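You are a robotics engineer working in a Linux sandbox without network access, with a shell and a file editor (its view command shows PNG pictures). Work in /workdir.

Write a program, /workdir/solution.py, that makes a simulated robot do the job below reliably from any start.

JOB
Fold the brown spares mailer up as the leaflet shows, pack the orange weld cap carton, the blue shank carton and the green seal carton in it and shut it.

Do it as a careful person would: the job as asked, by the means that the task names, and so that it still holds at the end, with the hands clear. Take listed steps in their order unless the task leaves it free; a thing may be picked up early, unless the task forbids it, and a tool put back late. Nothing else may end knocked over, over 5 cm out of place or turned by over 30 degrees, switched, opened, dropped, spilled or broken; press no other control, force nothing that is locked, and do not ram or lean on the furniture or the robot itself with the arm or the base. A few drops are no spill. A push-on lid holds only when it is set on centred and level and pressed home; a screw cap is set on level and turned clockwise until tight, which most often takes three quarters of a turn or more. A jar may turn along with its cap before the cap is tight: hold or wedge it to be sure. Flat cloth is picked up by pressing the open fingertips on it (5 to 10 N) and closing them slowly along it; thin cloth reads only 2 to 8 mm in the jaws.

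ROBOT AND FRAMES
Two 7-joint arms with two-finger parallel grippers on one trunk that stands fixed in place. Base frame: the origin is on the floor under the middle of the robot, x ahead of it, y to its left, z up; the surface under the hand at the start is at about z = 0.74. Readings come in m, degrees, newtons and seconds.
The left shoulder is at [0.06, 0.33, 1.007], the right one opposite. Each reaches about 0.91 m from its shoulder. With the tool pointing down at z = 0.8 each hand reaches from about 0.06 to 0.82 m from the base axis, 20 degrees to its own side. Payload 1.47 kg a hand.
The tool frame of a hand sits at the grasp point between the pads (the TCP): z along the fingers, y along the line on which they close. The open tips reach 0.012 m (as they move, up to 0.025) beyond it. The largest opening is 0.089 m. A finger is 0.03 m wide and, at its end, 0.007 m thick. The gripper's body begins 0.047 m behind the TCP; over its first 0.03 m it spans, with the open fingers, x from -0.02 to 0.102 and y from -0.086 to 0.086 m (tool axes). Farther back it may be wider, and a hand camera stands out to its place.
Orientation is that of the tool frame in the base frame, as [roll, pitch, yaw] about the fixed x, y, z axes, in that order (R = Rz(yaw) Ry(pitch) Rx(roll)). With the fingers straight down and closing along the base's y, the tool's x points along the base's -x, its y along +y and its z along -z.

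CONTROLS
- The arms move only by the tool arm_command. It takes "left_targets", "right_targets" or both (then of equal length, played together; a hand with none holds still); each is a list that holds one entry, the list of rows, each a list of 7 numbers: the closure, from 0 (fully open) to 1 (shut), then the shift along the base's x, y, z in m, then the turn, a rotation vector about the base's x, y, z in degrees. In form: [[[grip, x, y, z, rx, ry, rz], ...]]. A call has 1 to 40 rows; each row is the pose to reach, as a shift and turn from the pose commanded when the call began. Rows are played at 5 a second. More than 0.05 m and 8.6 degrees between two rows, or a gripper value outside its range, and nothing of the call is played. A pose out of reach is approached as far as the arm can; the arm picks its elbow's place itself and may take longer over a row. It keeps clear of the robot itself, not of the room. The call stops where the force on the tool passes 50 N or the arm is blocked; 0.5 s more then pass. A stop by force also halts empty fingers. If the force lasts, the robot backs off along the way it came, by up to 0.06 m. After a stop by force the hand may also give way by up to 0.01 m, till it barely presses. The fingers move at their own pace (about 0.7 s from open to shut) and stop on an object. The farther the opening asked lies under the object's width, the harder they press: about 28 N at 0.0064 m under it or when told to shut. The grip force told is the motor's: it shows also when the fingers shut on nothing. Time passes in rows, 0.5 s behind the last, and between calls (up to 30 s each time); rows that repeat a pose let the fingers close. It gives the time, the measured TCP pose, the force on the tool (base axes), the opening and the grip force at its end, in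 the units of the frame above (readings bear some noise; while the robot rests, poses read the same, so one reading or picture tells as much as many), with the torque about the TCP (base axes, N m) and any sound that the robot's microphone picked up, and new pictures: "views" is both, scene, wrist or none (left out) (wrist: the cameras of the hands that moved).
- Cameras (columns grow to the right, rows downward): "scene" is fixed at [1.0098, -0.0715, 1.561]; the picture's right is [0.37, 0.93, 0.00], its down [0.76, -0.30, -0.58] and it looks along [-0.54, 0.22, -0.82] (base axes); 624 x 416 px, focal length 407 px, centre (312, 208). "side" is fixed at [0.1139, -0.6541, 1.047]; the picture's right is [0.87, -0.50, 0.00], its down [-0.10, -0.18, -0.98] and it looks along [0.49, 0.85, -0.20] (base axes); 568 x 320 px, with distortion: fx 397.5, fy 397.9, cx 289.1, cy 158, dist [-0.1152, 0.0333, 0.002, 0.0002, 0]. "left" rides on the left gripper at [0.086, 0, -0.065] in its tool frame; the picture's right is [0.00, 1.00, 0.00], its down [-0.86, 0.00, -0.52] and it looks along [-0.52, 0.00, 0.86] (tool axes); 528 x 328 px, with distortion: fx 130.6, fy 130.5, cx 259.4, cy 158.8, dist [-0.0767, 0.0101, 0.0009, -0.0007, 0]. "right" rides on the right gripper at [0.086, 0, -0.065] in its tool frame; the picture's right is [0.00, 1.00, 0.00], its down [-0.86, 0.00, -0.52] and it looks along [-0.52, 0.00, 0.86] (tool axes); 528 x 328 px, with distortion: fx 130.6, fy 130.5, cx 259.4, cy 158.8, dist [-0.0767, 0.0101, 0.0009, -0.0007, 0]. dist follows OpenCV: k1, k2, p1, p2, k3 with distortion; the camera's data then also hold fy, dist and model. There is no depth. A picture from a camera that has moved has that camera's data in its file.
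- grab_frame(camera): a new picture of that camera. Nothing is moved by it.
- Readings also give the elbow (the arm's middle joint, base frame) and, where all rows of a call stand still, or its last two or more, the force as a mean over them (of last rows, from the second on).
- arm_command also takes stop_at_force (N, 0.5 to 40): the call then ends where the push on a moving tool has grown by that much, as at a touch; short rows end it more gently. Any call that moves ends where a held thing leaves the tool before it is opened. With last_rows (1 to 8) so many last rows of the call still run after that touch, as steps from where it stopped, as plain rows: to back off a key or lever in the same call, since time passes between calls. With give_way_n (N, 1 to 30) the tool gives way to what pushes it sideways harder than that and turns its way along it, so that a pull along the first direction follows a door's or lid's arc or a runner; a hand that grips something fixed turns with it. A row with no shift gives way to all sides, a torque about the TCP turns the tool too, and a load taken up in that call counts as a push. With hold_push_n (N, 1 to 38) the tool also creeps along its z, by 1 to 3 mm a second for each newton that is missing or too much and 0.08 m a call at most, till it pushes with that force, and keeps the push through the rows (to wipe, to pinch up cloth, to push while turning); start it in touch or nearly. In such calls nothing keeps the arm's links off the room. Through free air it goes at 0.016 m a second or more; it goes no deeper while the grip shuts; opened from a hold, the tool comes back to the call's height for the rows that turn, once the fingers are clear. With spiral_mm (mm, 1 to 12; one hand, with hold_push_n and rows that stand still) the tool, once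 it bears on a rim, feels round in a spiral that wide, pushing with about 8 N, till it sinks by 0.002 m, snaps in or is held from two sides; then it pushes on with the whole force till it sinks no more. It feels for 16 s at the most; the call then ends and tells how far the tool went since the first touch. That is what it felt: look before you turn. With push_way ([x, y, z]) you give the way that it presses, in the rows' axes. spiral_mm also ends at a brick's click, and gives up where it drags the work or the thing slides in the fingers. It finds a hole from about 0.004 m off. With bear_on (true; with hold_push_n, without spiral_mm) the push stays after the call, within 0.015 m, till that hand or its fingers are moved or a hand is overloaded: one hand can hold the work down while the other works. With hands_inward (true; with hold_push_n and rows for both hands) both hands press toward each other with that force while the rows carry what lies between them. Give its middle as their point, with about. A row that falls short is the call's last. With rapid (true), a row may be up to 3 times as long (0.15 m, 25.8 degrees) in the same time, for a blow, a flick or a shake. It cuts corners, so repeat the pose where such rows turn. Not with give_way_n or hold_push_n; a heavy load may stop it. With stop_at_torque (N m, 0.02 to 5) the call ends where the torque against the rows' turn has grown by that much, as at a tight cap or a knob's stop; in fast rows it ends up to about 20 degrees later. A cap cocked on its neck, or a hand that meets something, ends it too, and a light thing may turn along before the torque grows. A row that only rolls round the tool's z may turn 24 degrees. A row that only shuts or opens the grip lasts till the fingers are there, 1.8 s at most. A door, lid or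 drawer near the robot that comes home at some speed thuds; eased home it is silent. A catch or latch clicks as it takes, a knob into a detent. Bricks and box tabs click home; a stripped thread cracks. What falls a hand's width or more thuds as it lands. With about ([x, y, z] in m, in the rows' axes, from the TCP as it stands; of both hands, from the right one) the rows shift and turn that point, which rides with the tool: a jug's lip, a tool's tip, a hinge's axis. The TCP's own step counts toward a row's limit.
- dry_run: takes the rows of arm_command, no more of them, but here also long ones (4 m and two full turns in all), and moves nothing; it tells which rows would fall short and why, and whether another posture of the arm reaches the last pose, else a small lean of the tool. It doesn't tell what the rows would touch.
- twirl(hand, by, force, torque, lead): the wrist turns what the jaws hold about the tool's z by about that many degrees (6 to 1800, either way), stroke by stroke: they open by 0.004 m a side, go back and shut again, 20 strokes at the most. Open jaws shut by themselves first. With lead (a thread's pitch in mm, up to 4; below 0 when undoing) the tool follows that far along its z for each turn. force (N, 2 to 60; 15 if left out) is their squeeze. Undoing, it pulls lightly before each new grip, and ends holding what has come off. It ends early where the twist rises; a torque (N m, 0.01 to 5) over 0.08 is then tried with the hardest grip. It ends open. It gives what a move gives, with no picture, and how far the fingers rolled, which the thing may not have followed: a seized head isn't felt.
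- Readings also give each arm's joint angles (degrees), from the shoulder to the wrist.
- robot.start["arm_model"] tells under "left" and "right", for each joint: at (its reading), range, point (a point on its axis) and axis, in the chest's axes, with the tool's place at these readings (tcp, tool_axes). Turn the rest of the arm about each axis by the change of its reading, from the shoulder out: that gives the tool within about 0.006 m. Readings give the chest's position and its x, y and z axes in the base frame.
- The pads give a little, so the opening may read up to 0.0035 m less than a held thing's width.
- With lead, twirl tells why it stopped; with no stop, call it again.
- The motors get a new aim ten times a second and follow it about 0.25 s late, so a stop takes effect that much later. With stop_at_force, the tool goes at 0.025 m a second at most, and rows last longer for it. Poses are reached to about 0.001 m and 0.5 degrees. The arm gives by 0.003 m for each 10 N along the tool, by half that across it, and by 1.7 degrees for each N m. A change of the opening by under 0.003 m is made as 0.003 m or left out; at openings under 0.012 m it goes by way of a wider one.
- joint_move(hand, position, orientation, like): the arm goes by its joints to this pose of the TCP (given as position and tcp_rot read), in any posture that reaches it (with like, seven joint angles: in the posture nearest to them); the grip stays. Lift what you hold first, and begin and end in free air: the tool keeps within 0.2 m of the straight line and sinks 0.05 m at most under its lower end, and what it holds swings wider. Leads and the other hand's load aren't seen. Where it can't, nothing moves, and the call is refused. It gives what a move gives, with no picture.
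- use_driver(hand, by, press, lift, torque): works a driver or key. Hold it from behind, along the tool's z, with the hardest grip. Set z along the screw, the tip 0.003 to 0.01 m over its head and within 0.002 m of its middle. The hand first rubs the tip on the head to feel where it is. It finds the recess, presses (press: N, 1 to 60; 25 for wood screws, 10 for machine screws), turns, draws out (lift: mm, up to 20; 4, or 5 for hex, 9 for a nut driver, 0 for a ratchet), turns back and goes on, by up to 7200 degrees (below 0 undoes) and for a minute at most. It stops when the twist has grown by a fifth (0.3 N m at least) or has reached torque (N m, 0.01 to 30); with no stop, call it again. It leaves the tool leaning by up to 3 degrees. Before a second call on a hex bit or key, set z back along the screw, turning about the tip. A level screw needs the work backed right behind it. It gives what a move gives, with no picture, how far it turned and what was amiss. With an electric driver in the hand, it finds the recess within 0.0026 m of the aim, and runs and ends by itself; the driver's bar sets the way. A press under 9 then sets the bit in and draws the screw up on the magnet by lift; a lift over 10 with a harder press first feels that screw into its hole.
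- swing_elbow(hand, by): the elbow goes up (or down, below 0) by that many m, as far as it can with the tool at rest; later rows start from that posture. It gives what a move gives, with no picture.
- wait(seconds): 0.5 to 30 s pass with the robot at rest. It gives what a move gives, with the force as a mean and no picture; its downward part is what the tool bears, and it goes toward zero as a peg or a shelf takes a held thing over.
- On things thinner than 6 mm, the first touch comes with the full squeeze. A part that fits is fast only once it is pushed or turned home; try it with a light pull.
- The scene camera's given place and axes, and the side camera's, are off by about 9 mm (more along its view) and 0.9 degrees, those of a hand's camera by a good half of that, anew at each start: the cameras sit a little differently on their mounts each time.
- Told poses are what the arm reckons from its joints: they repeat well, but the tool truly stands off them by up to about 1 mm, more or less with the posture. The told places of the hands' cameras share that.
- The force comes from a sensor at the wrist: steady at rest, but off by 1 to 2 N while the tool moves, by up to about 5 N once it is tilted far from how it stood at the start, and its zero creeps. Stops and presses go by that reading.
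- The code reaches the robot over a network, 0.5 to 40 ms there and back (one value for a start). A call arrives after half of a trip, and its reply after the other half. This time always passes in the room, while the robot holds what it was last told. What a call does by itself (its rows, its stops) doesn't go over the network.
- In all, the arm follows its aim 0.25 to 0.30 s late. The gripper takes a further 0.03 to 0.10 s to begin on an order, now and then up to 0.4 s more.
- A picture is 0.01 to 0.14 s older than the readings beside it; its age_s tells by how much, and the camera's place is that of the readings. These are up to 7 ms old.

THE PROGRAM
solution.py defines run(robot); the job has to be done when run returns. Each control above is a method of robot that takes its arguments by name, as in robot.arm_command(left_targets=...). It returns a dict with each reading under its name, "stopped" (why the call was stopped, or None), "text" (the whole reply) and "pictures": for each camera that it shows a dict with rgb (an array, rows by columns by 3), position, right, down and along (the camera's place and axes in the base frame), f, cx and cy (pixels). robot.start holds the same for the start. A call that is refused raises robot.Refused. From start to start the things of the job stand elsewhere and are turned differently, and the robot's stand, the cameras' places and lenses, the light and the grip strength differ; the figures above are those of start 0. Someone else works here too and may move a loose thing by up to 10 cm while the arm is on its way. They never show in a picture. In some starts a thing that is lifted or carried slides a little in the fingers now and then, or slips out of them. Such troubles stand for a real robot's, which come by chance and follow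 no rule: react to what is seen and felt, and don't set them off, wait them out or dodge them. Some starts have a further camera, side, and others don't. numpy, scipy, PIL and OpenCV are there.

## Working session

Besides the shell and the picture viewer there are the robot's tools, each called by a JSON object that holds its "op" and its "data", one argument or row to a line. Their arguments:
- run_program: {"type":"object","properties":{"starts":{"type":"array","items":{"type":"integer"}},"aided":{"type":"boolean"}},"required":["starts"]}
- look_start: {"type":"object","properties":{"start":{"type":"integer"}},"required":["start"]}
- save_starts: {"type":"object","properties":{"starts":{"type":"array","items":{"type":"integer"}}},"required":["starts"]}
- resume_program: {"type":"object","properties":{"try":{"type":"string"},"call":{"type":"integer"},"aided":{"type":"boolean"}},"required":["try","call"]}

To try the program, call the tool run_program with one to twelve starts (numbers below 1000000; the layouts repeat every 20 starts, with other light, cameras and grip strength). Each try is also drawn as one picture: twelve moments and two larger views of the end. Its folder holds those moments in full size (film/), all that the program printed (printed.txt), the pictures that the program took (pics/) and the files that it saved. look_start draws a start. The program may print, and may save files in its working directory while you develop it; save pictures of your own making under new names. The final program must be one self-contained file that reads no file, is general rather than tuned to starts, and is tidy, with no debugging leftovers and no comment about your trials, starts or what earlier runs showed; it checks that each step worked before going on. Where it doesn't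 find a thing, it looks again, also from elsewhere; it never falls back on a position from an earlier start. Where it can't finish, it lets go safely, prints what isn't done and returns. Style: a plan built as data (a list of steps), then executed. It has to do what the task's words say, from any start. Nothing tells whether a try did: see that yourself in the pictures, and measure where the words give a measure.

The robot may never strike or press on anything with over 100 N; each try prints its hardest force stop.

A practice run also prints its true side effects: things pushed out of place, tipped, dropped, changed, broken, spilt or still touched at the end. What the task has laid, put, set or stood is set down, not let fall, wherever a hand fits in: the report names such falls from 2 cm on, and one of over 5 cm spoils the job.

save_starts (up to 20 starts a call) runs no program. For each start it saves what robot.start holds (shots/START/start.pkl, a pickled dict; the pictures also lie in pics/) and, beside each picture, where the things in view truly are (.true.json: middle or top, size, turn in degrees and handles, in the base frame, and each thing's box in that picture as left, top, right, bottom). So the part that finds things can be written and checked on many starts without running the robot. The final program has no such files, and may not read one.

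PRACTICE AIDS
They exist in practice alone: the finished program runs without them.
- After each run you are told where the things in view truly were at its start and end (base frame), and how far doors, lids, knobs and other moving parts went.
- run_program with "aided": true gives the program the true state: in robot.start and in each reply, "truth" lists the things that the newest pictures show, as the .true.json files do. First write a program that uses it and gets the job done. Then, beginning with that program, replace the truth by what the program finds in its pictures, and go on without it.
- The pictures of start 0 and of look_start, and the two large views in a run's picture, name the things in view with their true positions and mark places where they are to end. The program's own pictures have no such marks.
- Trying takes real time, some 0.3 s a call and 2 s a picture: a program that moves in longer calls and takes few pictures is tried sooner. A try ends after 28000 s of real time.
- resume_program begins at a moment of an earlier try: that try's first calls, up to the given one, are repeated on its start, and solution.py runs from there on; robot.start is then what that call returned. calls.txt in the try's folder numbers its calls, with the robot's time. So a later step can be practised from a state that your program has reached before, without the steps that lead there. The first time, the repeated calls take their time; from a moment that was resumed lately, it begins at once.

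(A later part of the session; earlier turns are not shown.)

View /workdir/runs/104_start49/film.png

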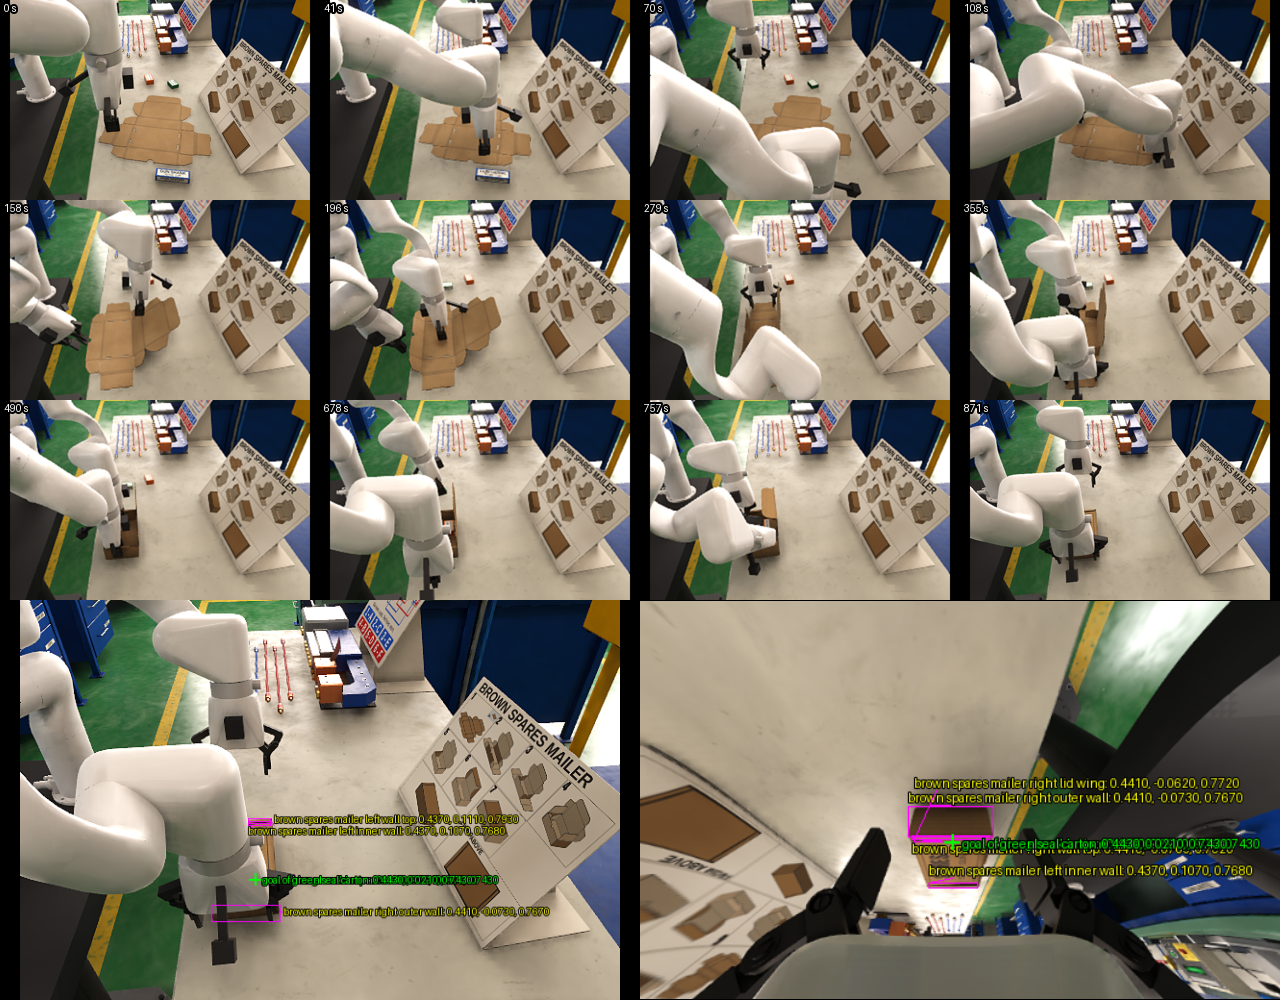

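```bash
cd /workdir; sed -n 330,760p solution.py
```

```text
    points = [np.c_[r, np.full(len(r), HINGE_Z)] @ places[n][0].T + places[n][1] for n, r in RIMS.items()]
    normals = [np.tile(places[n][0][:, 2], (len(r), 1)) for n, r in RIMS.items()]
    return np.vstack(points) @ yaw.T + [box[0], box[1], 0], np.vstack(normals) @ yaw.T


def silhouette(view, faces, zoom):
    mask = np.zeros(np.multiply(view.dark.shape, zoom), np.uint8)
    for pixels in faces:
        for outline in np.split(np.int32(((pixels + .5) * zoom - .5) * 16), RIM_ENDS[:-1]):
            cv2.fillPoly(mask, [outline], 1, shift=4)
    return mask


def outline_matches(view, mount, box, angles, reach):
    """For rim points on the card's silhouette: their index, face, outward normal and the edge seen near them."""
    points, normals = card_rims(box, angles)
    faces = [view.project(points + face * CARD / 2 * normals, mount) for face in (-1, 1)]
    mask = silhouette(view, faces, 4)
    along = np.vstack([np.roll(p, -1, 0) - np.roll(p, 1, 0) for p in np.split(faces[0], RIM_ENDS[:-1])])
    out = along[:, ::-1] * [1, -1] / (np.hypot(*along.T)[:, None] + 1e-9)
    index, out = np.tile(np.arange(len(points)), 2), np.vstack([out, -out])
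    face = np.where(np.sum((faces[1] - faces[0])[index] * out, 1) > 0, 1, -1)
    pixels = np.where(face[:, None] > 0, faces[1][index], faces[0][index])
    beyond = pixels[:, None] + out[:, None] * np.array([.6, 2, 4])[:, None]
    in_picture = np.abs(pixels / view.dark.shape[::-1] - .5).max(1) < .48
    keep = in_picture & (sample(mask, (beyond + .5) * 4 - .5).max(1) < .5)
    if not keep.any():
        return index[keep], face[keep], out[keep], pixels[keep], 0
    index, face, out, pixels = index[keep], face[keep], out[keep], pixels[keep]
    offsets = np.arange(-reach - 2, reach + 2.1, .5)
    lines = pixels[:, None] + out[:, None] * offsets[:, None]
    card, evidence = sample(view.card, lines), sample(view.evidence, lines)
    drop = (card[:, :-8] - card[:, 8:]) * (evidence[:, :-8] > .5) * (evidence[:, 8:] < -.5)
    best = np.argmax(drop * (1 - .3 * np.abs(offsets[4:-4]) / reach), 1)
    step = np.take_along_axis(card, best[:, None] + np.arange(9), 1)
    share = (step - step[:, -1:]) / np.maximum(step[:, :1] - step[:, -1:], 1e-3)
    seen = pixels + out * (offsets[best] + (np.clip(share, 0, 1).sum(1) - .5) / 2)[:, None]
    good = drop[np.arange(len(best)), best] > .08
    return index[good], face[good], out[good], seen[good], int(np.sum(evidence[:, len(offsets) // 2] != 0))


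class Sight:
    """What is known of the mailer (its frame and its creases' angles) and of the cameras' mounts."""

    def __init__(self):
        self.mounts = {hand: np.zeros(6) for hand in HANDS}
        self.box = np.array([0., 500, 0])
        self.angles = {}

    @property
    def folded(self):
        return self.angles.get('back', 0) > 60

    def in_box_frame(self, points):
        return turned(points[..., :2] - self.box[:2], -self.box[2])

    def beyond_walls(self, points):
        """How far these points lie outside the box's walls (within them: below 0); far, while no walls stand."""
        return (np.abs(self.in_box_frame(points)) - [EAR_X, BASE_Y]).max(-1) + 1000 * (not self.folded)

    def through_walls(self, corners):
        """How far a thing with these corners would reach through a wall of the box, or stand hidden behind it."""
        out, (x, y) = self.beyond_walls(corners), self.in_box_frame(corners).T
        behind = self.folded and y.min() > 0 and np.abs(x).min() < EAR_X
        return max(0, out.max() if behind else min(-out.min(), out.max()))

    def overlap(self, views, box, angles):
        """How much more brown than other colours the card would cover in this state."""
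        points = card_rims(box, angles)[0]
        return sum(np.sum(v.evidence * silhouette(v, [v.project(points, self.mounts[v.hand])], 1)) for v in views)

    def search(self, views, reach, turn):
        """Tries frames round the last known one and keeps that in which the card covers the most brown."""
        points = card_rims(np.zeros(3), self.angles)[0]
        points = np.vstack([(.85 * p + .15 * p.mean(0))[::7] for p in np.split(points, RIM_ENDS[:-1])])
        for step, yaw_step in ((20, 9), (5, 3)):
            shifts = np.arange(-reach, reach + 1, step)
            spots = np.stack(np.meshgrid(shifts, shifts, 0), -1).reshape(-1, 1, 3) + [*self.box[:2], 0]
            frames = []
            for yaw in self.box[2] + np.arange(-turn, turn + 1, yaw_step):
                places = spots + np.c_[turned(points[:, :2], yaw), points[:, 2]]
                score = sum(sample(v.evidence, v.project(places, self.mounts[v.hand])).sum(1) for v in views)
                frames.append(np.array([*spots[np.argmax(score), 0, :2], wrap(yaw)]))
            self.box = max(frames, key=lambda frame: self.overlap(views, frame, self.angles))
            reach, turn = step, yaw_step

    def scan(self, views, crease, reach):
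        """Tries other angles of a crease; of those that look alike, keeps the nearest to the expected one."""
        expected = self.angles.get(crease, 0)
        angles = np.unique(np.clip(expected + np.arange(-reach, reach + 1., 4), -40, 130))
        scores = np.array([self.overlap(views, self.box, {**self.angles, crease: a}) for a in angles])
        self.angles[crease] = angles[np.argmax(scores - np.abs(angles - expected))]

    def measure(self, views, before, expected):
        """Finds the frame and the creases' angles, of which some may have changed. Returns the share that fits."""
        guesses = [{**before, **{c: before.get(c, 0) + part * (a - before.get(c, 0)) for c, a in expected.items()}}
                   for part in (1, .5, 0)]
        loose = LOOSE if guesses[0] else []
        for reach, turn in ((0, 0), (120, 36)):
            self.angles = guesses[0]
            self.search(views, reach, turn)
            for _ in range(2):
                scores = [self.overlap(views, self.box, g) + 30 * (g is guesses[0]) for g in guesses]
                self.angles = dict(guesses[np.argmax(scores)])
                for crease in [*expected, *loose]:
                    self.scan(views, crease, 132 if crease in expected else 32)
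                share = self.fit(views, loose)
            if share > .65:
                break
        return share

    def on_table(self, view, image, spots):
        return sample(image, view.project(np.dstack([spots, np.zeros(spots.shape[:2])]), self.mounts[view.hand]))

    def table_edge(self, views, outward, depths, across):
        """How far in the direction outward the pale table top ends."""
        spots = depths[:, None, None] * np.array(outward) + across[:, None] * np.abs(outward[::-1])
        drop = np.zeros(len(depths))
        for view in views:
            pale = self.on_table(view, np.where(view.brown, np.nan, view.rgb.min(2)), spots)
            step = pale[:-8] - pale[8:]
            drop[4:-4] += np.nansum(np.clip(step, 0, .6) * (pale[8:] > 0) * (pale[8:] < .5), 1)
        peak = np.clip(drop - .6 * drop.max(), 0, None) * (np.abs(depths - depths[np.argmax(drop)]) < 8)
        return float(peak @ depths / peak.sum()) if drop.max() > 5 else None

    def find_carton(self, views, name, bounds):
        """The carton of this colour whose outline fits best: its frame, and its length, width and height as it lies.

        At the box, its foot may be hidden, and it may lean on a wall; the height is then that of its middle."""
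        def corners(x, size, hidden, pitch):
            along, up = turned(np.maximum(CORNERS[:, ::2], [-1, hidden]) * size[::2], pitch * x[3]).T
            lift = floor + size[0] / 2 * abs(cos_sin(pitch * x[3])[1])
            return np.c_[turned(np.c_[along, CORNERS[:, 1] * size[1]], x[2]) + x[:2], up + lift]

        def misses(x, *lying):
            return (view.project(corners(x, *lying), self.mounts[view.hand]) @ AROUND).max(0) - reaches

        length, width, height = CARTONS[name]
        sizes = np.array([(length, width, height), (length, height, width), (width, height, length)])
        found = []
        for view in views:
            for pixels in view.patches(name):
                middle, scale = view.ground(pixels.mean(0), self.mounts[view.hand], height / 2)
                if not (np.all(middle > bounds[0]) and np.all(middle < bounds[1])
                        and .5 * width < np.ptp(pixels, axis=0).max() * scale < 3 * length):
                    continue
                reaches = (pixels @ AROUND).max(0) + .3
                floor, feet = (CARD, (0, .5, 1)) if self.beyond_walls(middle) < 18 else (1, (0,))
                lyings = [(doubt * (1 + 2 * hidden), size, hidden, 0)
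                          for doubt, size in zip((0, .5, .5), sizes) for hidden in feet]
                lyings += [(1.5, sizes[0], 0, pitch) for pitch in (45, -45) if self.beyond_walls(middle) < 80 < length]
                for (doubt, size, hidden, pitch), yaw in product(lyings, (0, 60, 120)):
                    fit = least_squares(misses, [*middle, yaw, 1], args=(size, hidden, pitch), max_nfev=20)
                    points = corners(fit.x, size, hidden, pitch)
                    x, y, z = points.mean(0)
                    doubt += np.sqrt(np.mean(fit.fun ** 2) + .3) * scale
                    doubt += 0 if pitch else self.through_walls(points) / 1.5
                    extent = np.r_[size[:2], z + height / 2] if pitch else size
                    found.append((doubt, np.array([x, y, fit.x[2]]), extent))
        return min(found, key=lambda f: f[0]) if found else None

    def fit(self, views, creases=(), calibrate=False, reaches=(8, 5, 3, 2, 2)):
        """Fits the frame, these creases and, if asked, the mounts to the card's edges. Returns the share that fits."""
        def unpack(x):
            mounts = dict(zip(HANDS, x[-12:].reshape(2, 6))) if calibrate else self.mounts
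            return x[:3], {**self.angles, **dict(zip(creases, x[3:]))}, mounts

        def misses(x):
            box, angles, mounts = unpack(x)
            points, normals = card_rims(box, angles)
            return np.concatenate([
                np.sum(out * (v.project(points[i] + face[:, None] * CARD / 2 * normals[i], mounts[v.hand]) - seen), 1)
                for v, (i, face, out, seen, _) in zip(views, matches)])

        x = np.array([*self.box, *[self.angles.get(c, 0.) for c in creases]], float)
        prior, spread = x.copy(), np.array([100, 100, 30, *[3] * len(creases)], float)
        if calibrate:
            x = np.r_[x, self.mounts['left'], self.mounts['right']]
            prior, spread = np.r_[prior, np.zeros(12)], np.r_[spread, MOUNT_SPREAD, MOUNT_SPREAD]
        for reach in reaches:
            box, angles, mounts = unpack(x)
            matches = [outline_matches(v, mounts[v.hand], box, angles, reach) for v in views]
            miss = misses(x)
            slopes = np.array([(misses(x + step) - miss) / .1 for step in np.eye(len(x)) * .1]).T
            change = np.zeros(len(x))
            for _ in range(6):
                weighted = slopes.T / (1 + ((miss + slopes @ change) / (reach / 4)) ** 2)
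                change = -np.linalg.solve(weighted @ slopes + np.diag(spread ** -2),
                                          weighted @ miss + (x - prior) / spread ** 2)
            x = x + change
        self.box, self.angles, self.mounts = unpack(x)
        return np.sum(np.abs(misses(x)) < 1) / max(60, sum(m[-1] for m in matches))


DWELL = 30
HOOK_X = 55.
STAND_Y = 160.


def pushing(angle, length, lean, depth, near=7, far=-7):
    """Where the tips stand (outward, up; from the hinge) when a finger holds a panel at angle by its free edge.

    The hand leans outward by lean. The finger's two faces are near and far ahead of the hand's middle,
    and it reaches depth past the edge."""
    along, normal = cos_sin(angle), cos_sin(angle - 90)
    shank, ahead = cos_sin(90 - lean), cos_sin(180 - lean)
    tip = length * along + CARD / 2 * normal - depth * (shank if angle < 90 - lean else along)
    return tip + normal * max(0, (near - far) * normal @ ahead) - near * ahead + [0, HINGE_Z]


def girth(cam, lean, direction):
    """How far the shut finger tips stand out from their middle in a direction."""
    return np.abs(direction @ attitude(cam, lean)[:2, :2]) @ [15, 7]


def astride(x, z, width):
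    """The pose with a finger on either side of the right wall."""
    return pose(x, -8, z, 270, (0, -5), width)


class Folder:
    """The hands' work on the card, written in the mailer's own frame."""

    def __init__(self, robot):
        self.robot, self.arms, self.sight = robot, Arms(robot), Sight()
        self.edge = None

    @property
    def cramped(self):
        """Whether only a steep finger fits between the table's edge and the robot's stand."""
        return self.edge < STAND_Y + 62

    def go(self, speed=200, hold=0, feel=None, side=1, **paths):
        """Moves hands in the box's frame. For side -1, paths and hands are mirrored."""
        paths = {h if side > 0 else HANDS[h == 'left']:
                 [placed(mirrored(p, side), self.sight.box) for p in np.atleast_2d(path)] for h, path in paths.items()}
        return self.arms.move(paths, speed, hold, feel)

    def aim(self, hand, side=1):
        p = self.arms.aim[hand if side > 0 else HANDS[hand == 'left']]
        return mirrored(placed(p, inverse(self.sight.box)), side)

    def rise(self, hand, z, side=1):
        p = self.aim(hand, side)
        return shifted(p, z=max(0, z - p[2]))

    def stand_by(self, left, right, side=1):
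        """Brings the hands to either side of the box, with their cameras toward these azimuths."""
        for hand in HANDS:
            if abs(self.arms.reply[hand + '_joint angles'][2]) > 60:
                p = self.arms.aim[hand]
                high = pose(-270 if hand == 'left' else 270, self.sight.box[1], 260, p[3], width=p[6])
                self.arms.move({hand: [shifted(p, z=max(0, 110 - p[2])), shifted(high, z=-130), high]})
                self.arms.swing(hand, high)
        paths = {}
        for hand, x, cam in zip(HANDS[::side], (-250, 250), (left, right)):
            p, end = self.arms.aim[hand], placed(mirrored(pose(x, 0, 110, cam), side), self.sight.box)
            paths[hand] = [shifted(p, z=max(0, 110 - p[2])), untwisted(hand, pose(*end[:3], p[3], width=p[6])), end]
        self.arms.move(paths)
        self.arms.take_stock()

    def hold_down(self, p, side=1):
        """Presses the left hand (mirrored: the right) on the card with its tips, till it bears firmly."""
        hand = HANDS[side < 0]
        inward = placed(mirrored(pose(-330, 60, 0, 0), side), inverse(self.sight.box))[:2] * [side, 1] - p[:2]
        self.go(left=shifted(p, z=25), side=side)
        self.go(left=shifted(p, z=4), speed=40, hold=2, side=side)
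        unloaded = self.arms.force(hand)[2]
        for depth in (4, 7.5, 11):
            self.go(left=shifted(p, *.32 * depth * inward / np.hypot(*inward), -depth), speed=30, hold=2, side=side)
            if self.arms.force(hand)[2] > unloaded + 20:
                break

    def hold_chain(self, side):
        self.hold_down(standing(-172, 0, CARD, 180, (-12, 0), 80), side)

    def bearing(self, angle, hinge, length):
        """The pose in which the nearer finger bears the free edge of the card, turned up by angle about y = hinge."""
        risen = length * np.radians(angle)
        steep, wide = (self.cramped * np.interp(risen, span, [1, 0]) for span in ([3, 24], [24, 42]))
        lean, width, depth = 35 - 20 * steep, 30 + 36 * wide, np.interp(angle, [30, 90], [16, 11]) - 3 * steep
        out, up = pushing(angle, length, lean, depth, -width / 2, -width / 2 - 7)
        return pose(HOOK_X, hinge - out + 2.5 * steep, up, 180, (0, -lean), width)

    def way_under(self):
        """The way from above to under the edge that overhangs the table."""
        narrow, roomy = [(-12, 50), (-11.4, 10.6), (-6.4, 10.1), (-3, 0), (0, 0)], [(-22, 50), (-18, -2), (0, -1)]
        return [shifted(self.bearing(0, -BASE_Y, WALL), y=y, z=z) for y, z in (narrow if self.cramped else roomy)]

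    def hook_under(self, holder):
        """The left hand holds the card down, the right gets a finger under the front wall's edge."""
        way = self.way_under()
        self.stand_by(90, 180)
        self.go(left=shifted(holder, z=70), right=[pose(150, -60, 90, 180), way[0]])
        self.hold_down(holder)
        self.go(right=way[1:], speed=15 if self.cramped else 60)

    def crease_back(self):
        """Holds the back wall down and tips the base up by its overhanging front edge."""
        def tipped(*angles):
            return [self.bearing(a, BASE_Y, 2 * BASE_Y + WALL) for a in angles]

        holder = standing(-30, 73, CARD, 90, (0, 28), OPEN)
        self.hook_under(holder)
        self.go(right=tipped(*range(0, 17, 2)), speed=30)
        self.go(right=tipped(*range(20, 89, 4)), speed=100)
        self.go(right=tipped(*range(84, 35, -6)))
        self.go(left=[shifted(holder, z=30), pose(-30, 85, 120, 90, (0, 5), OPEN)])
        self.go(right=tipped(32, 26, 20), speed=100)
        self.go(right=tipped(*range(16, 0, -2)) + self.way_under()[-2::-1], speed=40)

    def stand_front(self):
        """Holds the base down, lifts the front wall by its edge and folds it over, so that it springs back upright."""
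        def raised(*angles):
            return [self.bearing(a, -BASE_Y, WALL) for a in angles]

        def pushed(angle, reach, depth=0):
            out, up = pushing(angle, reach, 25, depth)
            return pose(HOOK_X, -BASE_Y - out, up, 180, (0, -25))

        self.hook_under(standing(-36, 17, CARD, 90, (0, -4), OPEN))
        self.go(right=raised(*range(0, 106, 5)), speed=30)
        back = raised(85, 70, 55, 48)
        self.go(right=back + [shifted(back[-1], y=-25, z=25)])
        over = [pushed(a, WALL, 12) for a in (40, 50, 60, 75, 90, 105, 120)] + [pushed(140, 38), pushed(160, 35)]
        self.go(right=[shifted(over[0], y=-25, z=15), shifted(over[0], y=-12)], hold=2)
        self.go(right=over + [pushed(166, 35)], speed=60, hold=DWELL)
        self.go(right=over[:2:-1] + [shifted(over[3], y=-15, z=30), pose(130, -90, 130, 180)], speed=120)
        self.go(left=self.rise('left', 130))

    def stand_back(self):
        """Holds a side panel down and folds the lid and back wall over, so that they spring back upright."""
        def pushed(angle, reach):
            out, up = reach * cos_sin(angle) + CARD / 2 * cos_sin(angle - 90)
            far = np.interp(reach, [60, 176], [0, 1])
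            return pose(80 * far - 40, BASE_Y + out + 7, HINGE_Z + up - (24 if angle <= 90 else 0), 0,
                        (15 * far, 10 - 10 * far))

        self.stand_by(180, 0)
        self.hold_chain(1)
        up = [pushed(a, 200) for a in range(30, 91, 10)]
        over = [pushed(a, 176) for a in (100, 110, 122)] + [pushed(126, 110), pushed(124, 46), pushed(145, 42)]
        self.go(right=[shifted(up[0], x=120, y=12, z=60), shifted(up[0], y=12, z=60), shifted(up[0], y=12)])
        self.go(right=up + over, speed=150)
        self.go(right=pushed(168, 38), speed=40, hold=DWELL)
        self.go(right=over[::-1] + up[:-4:-1] + [shifted(up[-3], y=10, z=45), shifted(up[-3], x=170, y=10, z=45)])
        self.go(left=self.rise('left', 70), right=pose(210, 0, 70, 0))

    def square_up(self):
        """Pushes the box away from the edge by its front wall, which also sets it straight."""
        def both(y, z):
            return dict(left=pose(-68, y, z, 180, (-5, 0)), right=pose(68, y, z, 0, (5, 0)))

        self.stand_by(180, 0)
        self.go(**both(-86, 85))
        self.go(**both(-86, 14), speed=60)
        self.sight.box = np.array([self.sight.box[0], max(self.sight.box[1] + 14, self.edge + 98, 400), 0])
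        self.go(**both(-69, 14), speed=50)
        self.go(**both(-86, 85))

    def fold_ears(self, side):
        """Holds the far side panel down and folds the two ears over, keeping clear of the lid's wing."""
        def pushed(end, angle, cam, lean):
            along, normal = cos_sin(angle) * [1, -end], cos_sin(angle - 90) * [1, -end]
            spot = np.interp(angle, [0, 90], [41, 34]) * along + (girth(cam, lean, normal) + CARD / 2) * normal
            return pose(*spot + [EAR_X, end * (BASE_Y + 3)], 24, cam, lean)

        angles = range(0, 145, 12)
        back = [pushed(1, a, 8, (34, np.interp(a, [0, 110], [0, -28]))) for a in angles]
        front = [pushed(-1, a, 25, (4, -4)) for a in angles]
        self.stand_by(180, 8, side)
        self.hold_chain(side)
        for path, y in ((back, 34), (front, -38)):
            self.go(right=[shifted(path[0], x=70, y=y, z=55), shifted(path[0], x=60, y=y, z=10)], side=side)
            self.go(right=[shifted(path[0], y=y)] + path, speed=70, hold=DWELL, side=side)
            away = [shifted(path[4], x=50, z=20), shifted(path[4], x=70, z=60)]
            self.go(right=path[:3:-1] + away, speed=120, side=side)
        self.go(left=self.rise('left', 90, side), side=side)

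    def roll_side(self, side):
        """Grips the far side, rolls a side panel over its ears and locks it."""
        grip = pose(-EAR_X, 0, 18, -90, (0, -8))
        angles = self.sight.angles
        curled = angles.get(('outer', side), 0) > 20 and angles['top', side] + angles['inner', side] > 45
        self.stand_by(-90, 270 if curled else 200, side)
        self.go(left=shifted(grip, z=60, width=34), side=side)
        self.go(left=shifted(grip, width=34), speed=50, side=side)
        self.go(left=grip, hold=3, side=side)
        self.go(left=shifted(grip, z=-10), speed=20, hold=2, side=side)
        (self.close_side if curled else self.raise_side)(grip, side)
        self.ease_holder(side)
        self.go(right=[astride(78, 45, 36), astride(78, 22, 36)], speed=40, hold=10, side=side)
        self.ease_holder(side)
        self.lock_side(side)
        self.go(left=shifted(self.aim('left', side), width=34), hold=2, side=side)
        self.go(left=self.rise('left', 80, side), side=side)

    def ease_holder(self, side):
        """Leaves only a light press on the far side: more would tip the front and back walls into the way."""
        rise = np.clip((self.arms.force(HANDS[side < 0])[2] - 1.5) / 1.9, -2, 12)
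        self.go(left=shifted(self.aim('left', side), z=rise), speed=20, hold=1, side=side)

    def raise_side(self, grip, side):
        """Lifts the box to get a finger under the flat side panel, and folds that up and over."""
        def pushed(hinge, length, angle, lean, cam):
            half = girth(cam, (0, 0), [1, 0])
            out, up = np.add(hinge, pushing(angle, length, lean, 14, half, -half))
            return pose(out, -8, up, cam, (lean, 0))

        start = pushed((BASE_X, 0), 106.7, 18, 38, 200)
        self.go(right=shifted(start, x=35, z=70), side=side)
        self.go(left=shifted(grip, z=10) + [0, 0, 0, 0, -6, 0, 0], right=shifted(start, x=35), speed=50, side=side)
        self.go(right=start, speed=80, side=side)
        self.go(left=shifted(grip, z=-6), speed=50, side=side)
        up = [pushed((BASE_X, 0), 106.7, a, np.interp(a, [40, 85], [38, 5]), np.interp(a, [55, 95], [200, 270]))
              for a in range(20, 96, 5)]
        self.go(right=up, speed=90, side=side)
        self.go(right=shifted(self.aim('right', side), x=20, width=40), speed=25, hold=1, side=side)
        self.go(right=[shifted(pushed((BASE_X - 3, 53), 50, a, 0, 270), x=20, width=40) for a in range(105, 166, 15)],
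                speed=70, side=side)

    def close_side(self, grip, side):
        """Pushes a side panel that has sprung half open upright with one finger, while the other reaches over it."""
        def pushed(angle, width):
            out, up = pushing(angle, 53, 25, 14, -width / 2, -width / 2 - 7)
            return pose(BASE_X + out, -8, up, 270, (25, -5), width)

        self.go(left=shifted(grip, z=-6), right=shifted(pushed(35, 80), x=15, z=70), side=side)
        self.go(right=[shifted(pushed(35, 80), x=15)] + [pushed(a, 80) for a in range(35, 91, 5)], speed=50, side=side)
        self.go(right=pushed(90, 46), speed=12, hold=1, side=side)
```

```bash
cd /workdir; sed -n 760,1060p solution.py
```

```text
    def lock_side(self, side):
        """Pinches the inner wall upright, strokes it down till its tabs are in their slots, and presses it home."""
        def go(path, speed, hold=0):
            self.go(right=path, speed=speed, hold=hold, side=side)

        hand, home = HANDS[side > 0], self.arms.clicks + 2
        for _ in range(4):
            go(astride(83, 13, 26), 20)
            go([astride(89, 19, 14), astride(89.5, 22, 5)], 8, 5)
            if self.arms.width(hand) > 11.5:
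                continue
            go(astride(89.5, 22, 2), 10, 2)
            for z in (10, 4, 0, -3, -6, -8):
                if self.arms.clicks < home and self.arms.force(hand)[2] < 37 and self.arms.measured(hand)[2] > 5:
                    go(astride(89.5, z, 2), 10, 4 if z > 0 else 14)
            z = self.arms.measured(hand)[2]
            go(astride(89.5, z, 2), 20, 1)
            go([astride(89.5, z, 22), astride(89.5, z + 6, 22)], 20, 2)
            go(astride(89.5, z + 6, 16), 20, 3)
            if self.arms.reply[hand + '_grip_force'] < .8:
                break
        else:
            raise Trouble('the inner wall does not stay upright')
        go([astride(90, 66, 30), astride(89, 66, 0)], 80, 2)
        for x in (89, 86.5):
            go(astride(x, 58, 0), 40)
            for z in (42, 38):
                go(astride(x, z, 0), 15, 3)
                if self.arms.force(hand)[2] > 32:
                    break
        go(astride(86.5, 70, 0), 100)

    def fold_tuck(self):
        """Grips the lid by its left wing and folds the tuck flap over."""
        def pushed(angle):
            lean = np.interp(angle, [60, 150], [0, -28])
            out, up = pushing(90 + angle, 44, lean, 12)
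            return pose(15, BASE_Y + out, TUCK_Y - BASE_Y + up, 180, (0, lean))

        grip = pose(-72, BASE_Y, 97, 180, (-50, 0))
        outside = shifted(grip, x=-70, z=58, width=44)
        path = [pushed(a) for a in np.linspace(0, 150, 12)]
        self.stand_by(180, 180)
        self.go(left=outside, right=[pose(250, 0, 240, 180), shifted(path[0], y=25, z=50)])
        self.go(left=shifted(grip, width=44), right=shifted(path[0], y=25), speed=60)
        self.go(left=grip, hold=3)
        self.go(right=path, speed=60, hold=DWELL)
        self.go(right=path[:5:-1] + [shifted(path[6], y=-10, z=60)], speed=100)
        self.go(left=shifted(grip, width=44), hold=2)
        self.go(left=outside, right=pose(250, 0, 220, 180), speed=120)

    def fold_wing(self, side):
        """Grips the front wall and folds a wing over, low down and under the tuck flap."""
        def pushed(angle):
            along, normal = cos_sin(-angle), cos_sin(90 - angle)
            cam, lean = -15, (np.interp(angle, [0, 100], [28, 45]), np.interp(angle, [20, 130], [12, -20]))
            spot = 28 * along + (girth(cam, lean, normal) + CARD / 2) * normal
            return pose(*spot + [WING_X, BASE_Y], 87, cam, lean)

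        grip = pose(-50, -BASE_Y, 30, 180, (-18, -8))
        above = shifted(grip, x=-10, y=-5, z=40, width=26)
        path = [pushed(a) for a in np.linspace(0, 163, 12)]
        self.stand_by(180, -15, side)
        self.go(left=above, right=[shifted(path[0], x=90, y=20), shifted(path[0], x=45, y=20)], side=side)
        self.go(left=shifted(grip, width=26), right=shifted(path[0], y=20), speed=50, side=side)
        self.go(left=grip, hold=3, side=side)
        self.go(right=path[:5], speed=60, side=side)
        self.go(right=path[5:], speed=60, hold=DWELL, side=side)
        self.go(right=path[:4:-1] + [shifted(path[5], x=70)], speed=100, side=side)
        self.go(left=shifted(grip, width=26), hold=2, side=side)
        self.go(left=above, side=side)

    def shut(self):
        """One hand presses the box down. Of the other, one finger lowers the lid and one steers the tuck flap in."""
        def outside(lid, reach, tuck=0, beyond=0):
            return ([BASE_Y, LID_Y - BASE_Y + HINGE_Z] + reach * cos_sin(90 + lid)
                    + beyond * cos_sin(90 + lid + tuck) + CARD / 2 * cos_sin(lid + tuck))

        def lowering(lid, lean, width, reach=63):
            return pose(15, *outside(lid, reach) - width / 2 * cos_sin(lean), 180, (0, -lean), width)

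        def steering(lid, tuck):
            span = outside(lid, 63) - outside(lid, TUCK_Y - LID_Y, tuck, 27)
            return lowering(lid, np.degrees(np.arctan2(span[1], span[0])), np.hypot(*span))

        holder = pose(100.5, 0, 50, 0, (30, 0), 72)
        start = self.sight.angles['lid']
        swing = [lowering(a, np.interp(a, [0, 60], [-18, -4]), 84, np.interp(a, [0, 60], [82, 63]))
                 for a in range(int(np.clip(start - 10, 0, 60)), 61, 6)]
        self.stand_by(180, 0)
        self.go(left=[pose(-250, 0, 200, 180), shifted(swing[0], y=14, z=70)],
                right=[shifted(holder, x=50, z=40), shifted(holder, x=4, z=15)])
        self.go(left=shifted(swing[0], y=14), right=shifted(holder, z=3), speed=60)
        self.go(right=shifted(holder, x=-2, z=-9), speed=20, hold=1)
        unloaded = self.arms.force('left')
        self.go(left=swing, speed=60)
        if np.linalg.norm(self.arms.force('left') - unloaded) > 8:
            raise Trouble('the lid is stuck')
        if start < 74:
            self.go(left=[steering(60, a) for a in range(60, 113, 4)], speed=20, hold=3)
            self.go(left=[steering(a, 112) for a in (64, 68, 71)], speed=20, hold=1)
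            lean, width = -self.aim('left')[5], self.aim('left')[6]
            self.go(left=[lowering(71 + i * .7, lean - i, width + 3.5 * i) for i in range(1, 12)], speed=20)
        self.go(left=[lowering(a, 3, self.aim('left')[6]) for a in (82, 86, 90, 96)], speed=20, hold=5)
        self.go(left=self.rise('left', 120), speed=60)
        self.go(right=[shifted(holder, z=5), shifted(holder, x=50, z=60)], speed=60)


WORK_X = -20.
REACH = 705.
SIDE_REACH = 500.
WIDEST_GRIP = 70
HEADROOM = 45
TURNS = range(-540, 541, 90)
MIDDLE = np.array([0, 44])
SLOTS = {'orange': (-33, 25), 'blue': (16, -15), 'green': (35, 25)}


def middle(frame):
    """The point about which the flat blank turns in the least room."""
    return frame[:2] + turned(MIDDLE, frame[2])


def footprint(frame, size):
    return turned(rim(CORNERS[[0, 2, 6, 4], :2] * size[:2], 12), frame[2]) + frame[:2]


def gap(points, others):
    return np.linalg.norm(points[:, None] - others, axis=2).min(initial=1000)


def cage(corners, frame, play, z):
    """The two hands' poses with their shut fingers in two inner corners of the flat blank.

    A hand leans in where the way is long, and out near its shoulder, where an upright finger would judder."""
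    c, s = np.abs(cos_sin(frame[2]))
    spots = frame[:2] + turned(corners + np.sign(corners) * [play + 15 * c + 7 * s, play + 15 * s + 7 * c], frame[2])
    far = np.hypot(*(spots * [[-1, 1], [1, 1]] - SHOULDER).T)
    leans = np.clip((420 - far) / 8.5, 0, 20) * (corners[:, 1].min() < 0) - np.maximum(0, far - REACH) / 3.5
    return [standing(*spot, z, cam, (0, lean)) for spot, cam, lean in zip(spots, (180, 0), leans)]


def within_hand(points, p):
    """How many of these points lie in or close to the fingers, the body or the camera of a hand at the pose p."""
    x, y, up = ((points - p[:3]) @ attitude(p[3], p[4:6]) * [1, 1, -1]).T
    y, half = np.abs(y), p[6] / 2
    return np.sum((up > 0) & (np.abs(x) < 18) & (y > half - 5) & (y < half + 12)
                  | (up > 55) & (np.abs(x) < 35) & (y < 60 + .75 * half)
                  | (up > 95) & (np.abs(x) < 58) & (y < 60) | (up > 85) & (np.abs(x - 60) < 58) & (y < 30))


class Job(Folder):
    """Finds the things, brings the blank to the table's edge and carries the cartons."""

    def __init__(self, robot):
        super().__init__(robot)
        self.cartons = {}
        self.parking = np.zeros((0, 2))
        self.blocked = []
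        self.carrier = None
        self.right_end = None

    def views(self, hands=HANDS):
        return [View(h, self.robot.grab_frame(camera=h)['pictures'][h], self.arms.top) for h in hands]

    def either_side(self, x, y, z, out, cam=0, lean=0):
        """Brings the open hands to either side of a point and takes their pictures."""
        paths = {}
        for hand, side in zip(HANDS, (-1, 1)):
            p, q = self.arms.aim[hand], shifted(mirrored(pose(out, y, z, cam, (lean, 0), OPEN), side), x=x)
            high = max(p[2], z)
            paths[hand] = [shifted(p, z=max(0, min(high, 130) - p[2])), shifted(q, z=high - z), q]
        self.arms.move(paths)
        self.arms.take_stock()
        return self.views()

    def overview(self, x=0, y=0):
        return self.either_side(x, y + 480, 260, 270, 90) + self.either_side(x, y + 400, 260, 270)

    def over_blank(self, cam=0):
        x, y = middle(self.sight.box)
        return self.either_side(x, np.clip(y, 330, self.edge + 250), 120, 160, cam, 10 * (cam == 0))

    def survey(self):
        """Finds the blank from high up, and the height of the table by touch."""
        for hand, side in sorted(zip(HANDS, (-1, 1)), key=lambda pair: -pair[1] * self.arms.aim[pair[0]][0]):
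            self.arms.swing(hand, mirrored(pose(270, 400, 260, 0), side))
        views = self.overview()
        self.sight.search(views, 300, 180)
        if self.sight.fit(views, calibrate=True) < .6:
            raise Trouble('the blank is not to be seen')
        self.find_table(views)
        panels = [p.mean(0) for p in np.split(card_rims(self.sight.box, {})[0], RIM_ENDS[:-1]) if len(p) > 55]
        touch = pose(*min(panels, key=lambda p: np.hypot(p[0], p[1] - 350))[:2], 0, 0)
        self.arms.move({'right': [shifted(touch, z=140), shifted(touch, z=45)]})
        view, = self.views(['right'])
        on_card = self.sight.on_table(view, view.brown, np.array([[touch[:2]]])).item() > .5
        felt = self.arms.move({'right': [shifted(touch, z=-30)]}, speed=15, feel=4)
        top = self.arms.top + self.arms.aim['right'][2] - CARD * on_card
        if not felt or abs(top - TABLE_TOP) > 15:
            raise Trouble('the table is not felt where it should be')
        self.arms.top = top
        self.arms.aim = {h: self.arms.measured(h) for h in HANDS}

    def find_table(self, views):
        front = self.sight.table_edge(views, (0, -1), np.arange(-480., -150), np.arange(-400., 300, 5))
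        if front is None:
            raise Trouble("the table's edge is not to be seen")
        self.edge = -front
        end = self.sight.table_edge(views, (1, 0), np.arange(250., 700), self.edge + np.arange(10., 350, 5))
        self.right_end = min(end or SIDE_REACH, SIDE_REACH)

    def calibrate(self):
        """Finds how the cameras sit on the hands from views of the blank, and then the table's edge and the cartons."""
        high = self.overview()
        self.sight.search(high, 120, 36)
        low = self.over_blank(90) + self.over_blank()
        if self.sight.fit(high + low, calibrate=True, reaches=(8, 8, 5, 3, 2, 2)) < .8:
            raise Trouble('the blank is not seen well')
        self.find_table(high + low)
        for name in CARTONS:
            if not self.spot(high + low, name):
                self.find(name)

    def spot(self, views, name, near=None):
        """Looks for a carton in these views, on the whole table or near a point."""
        table = [-620, self.edge - 10], [self.right_end + 10, self.edge + 480]
        found = self.sight.find_carton(views, name, table if near is None else (near - 125, near + 125))
        if found is None or found[0] > 9:
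            return False
        frame, size = found[1:]
        before = self.cartons.get(name, [frame])[0][2]
        self.cartons[name] = np.array([*frame[:2], before + wrap(frame[2] - before, 180)]), size
        return True

    def find(self, name):
        """Looks for a carton over the whole table, from one place after another."""
        for x, y in ((0, 0), (-130, 0), (100, 0), (0, 100), (0, -80)):
            if self.spot(self.overview(x, y), name):
                return
        raise Trouble(f'the {name} carton is not to be seen')

    def look_under(self, hand, name):
        """Looks for a carton under a hand, and if it is not there, over the whole table."""
        if not self.spot(self.views([hand]), name, self.arms.aim[hand][:2]):
            self.find(name)

    def look(self, expected=None):
        """Finds the mailer again from close by and measures its creases, of which some are expected at new angles."""
        before, expected = self.sight.angles, expected or {}
        for attempt in range(4):
            box, self.sight.angles = self.sight.box, {**before, **expected}
            if attempt == 2:
                self.sight.search(self.overview(), 200, 45 if self.sight.angles else 180)
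            views = self.beside_box() if self.sight.angles and abs(self.sight.box[2]) < 30 else self.over_blank()
            views += [self.before_wing(side) for side in (1, -1) if ('wing', side) in expected]
            share = self.sight.measure(views, before, expected)
            if share > .55 and np.hypot(*(self.sight.box - box)[:2]) < 20:
                return views
        raise Trouble('the mailer is not to be seen')

    def beside_box(self):
        if max(abs(self.aim(h)[0]) < 150 or abs(self.aim(h)[3] - cam) > 40 for h, cam in zip(HANDS, (180, 0))):
            self.stand_by(180, 0)
        x, y, _ = self.sight.box
        tall = self.sight.angles.get('tuck', 0) > 40 > self.sight.angles.get('lid', 0)
        return self.either_side(x, max(y, 300), 230 if tall else 110, 170, 0, 10)

    def before_wing(self, side):
        """A view from the front, in which a wing of the lid stands out against the table."""
        outside = pose(250, -40, 205, 270, width=OPEN)
        self.go(right=[outside, pose(42, -40, 205, 270, (0, -15), OPEN)], side=side)
        view, = self.views([HANDS[side > 0]])
        self.go(right=outside, side=side)
        return view

    def room(self, points):
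        """How far these points lie outside of where the blank will pass and the hands will work."""
        outline = card_rims(self.sight.box, {})[0][::3, :2]
        way = np.linspace(0, self.turning_point() - middle(self.sight.box), 8)
        return min(gap(points, np.vstack(outline + way[:, None])) - 35, np.abs(points[:, 0] - WORK_X).min() - 270)

    def turning_point(self):
        return np.array([WORK_X, max(self.edge + 150, 360)])

    def others(self, name):
        return np.vstack([footprint(*carton) for other, carton in self.cartons.items() if other != name])

    def misplaced(self, name):
        """Whether a carton is in the way, or is not easy to take where it lies."""
        frame, size = self.cartons[name]
        points = footprint(frame, size)
        return gap(frame[None, :2], self.parking) > 12 and (
            self.room(points) < 0 or gap(points, self.others(name)) < 35 or frame[1] > self.edge + 250
            or np.hypot(abs(frame[0]) - SHOULDER[0], frame[1] - SHOULDER[1]) > 570)

    def hand_for(self, name):
        return HANDS[int(self.cartons[name][0][0] > self.sight.box[0])]

    def grip(self, name, turn, lean):
```

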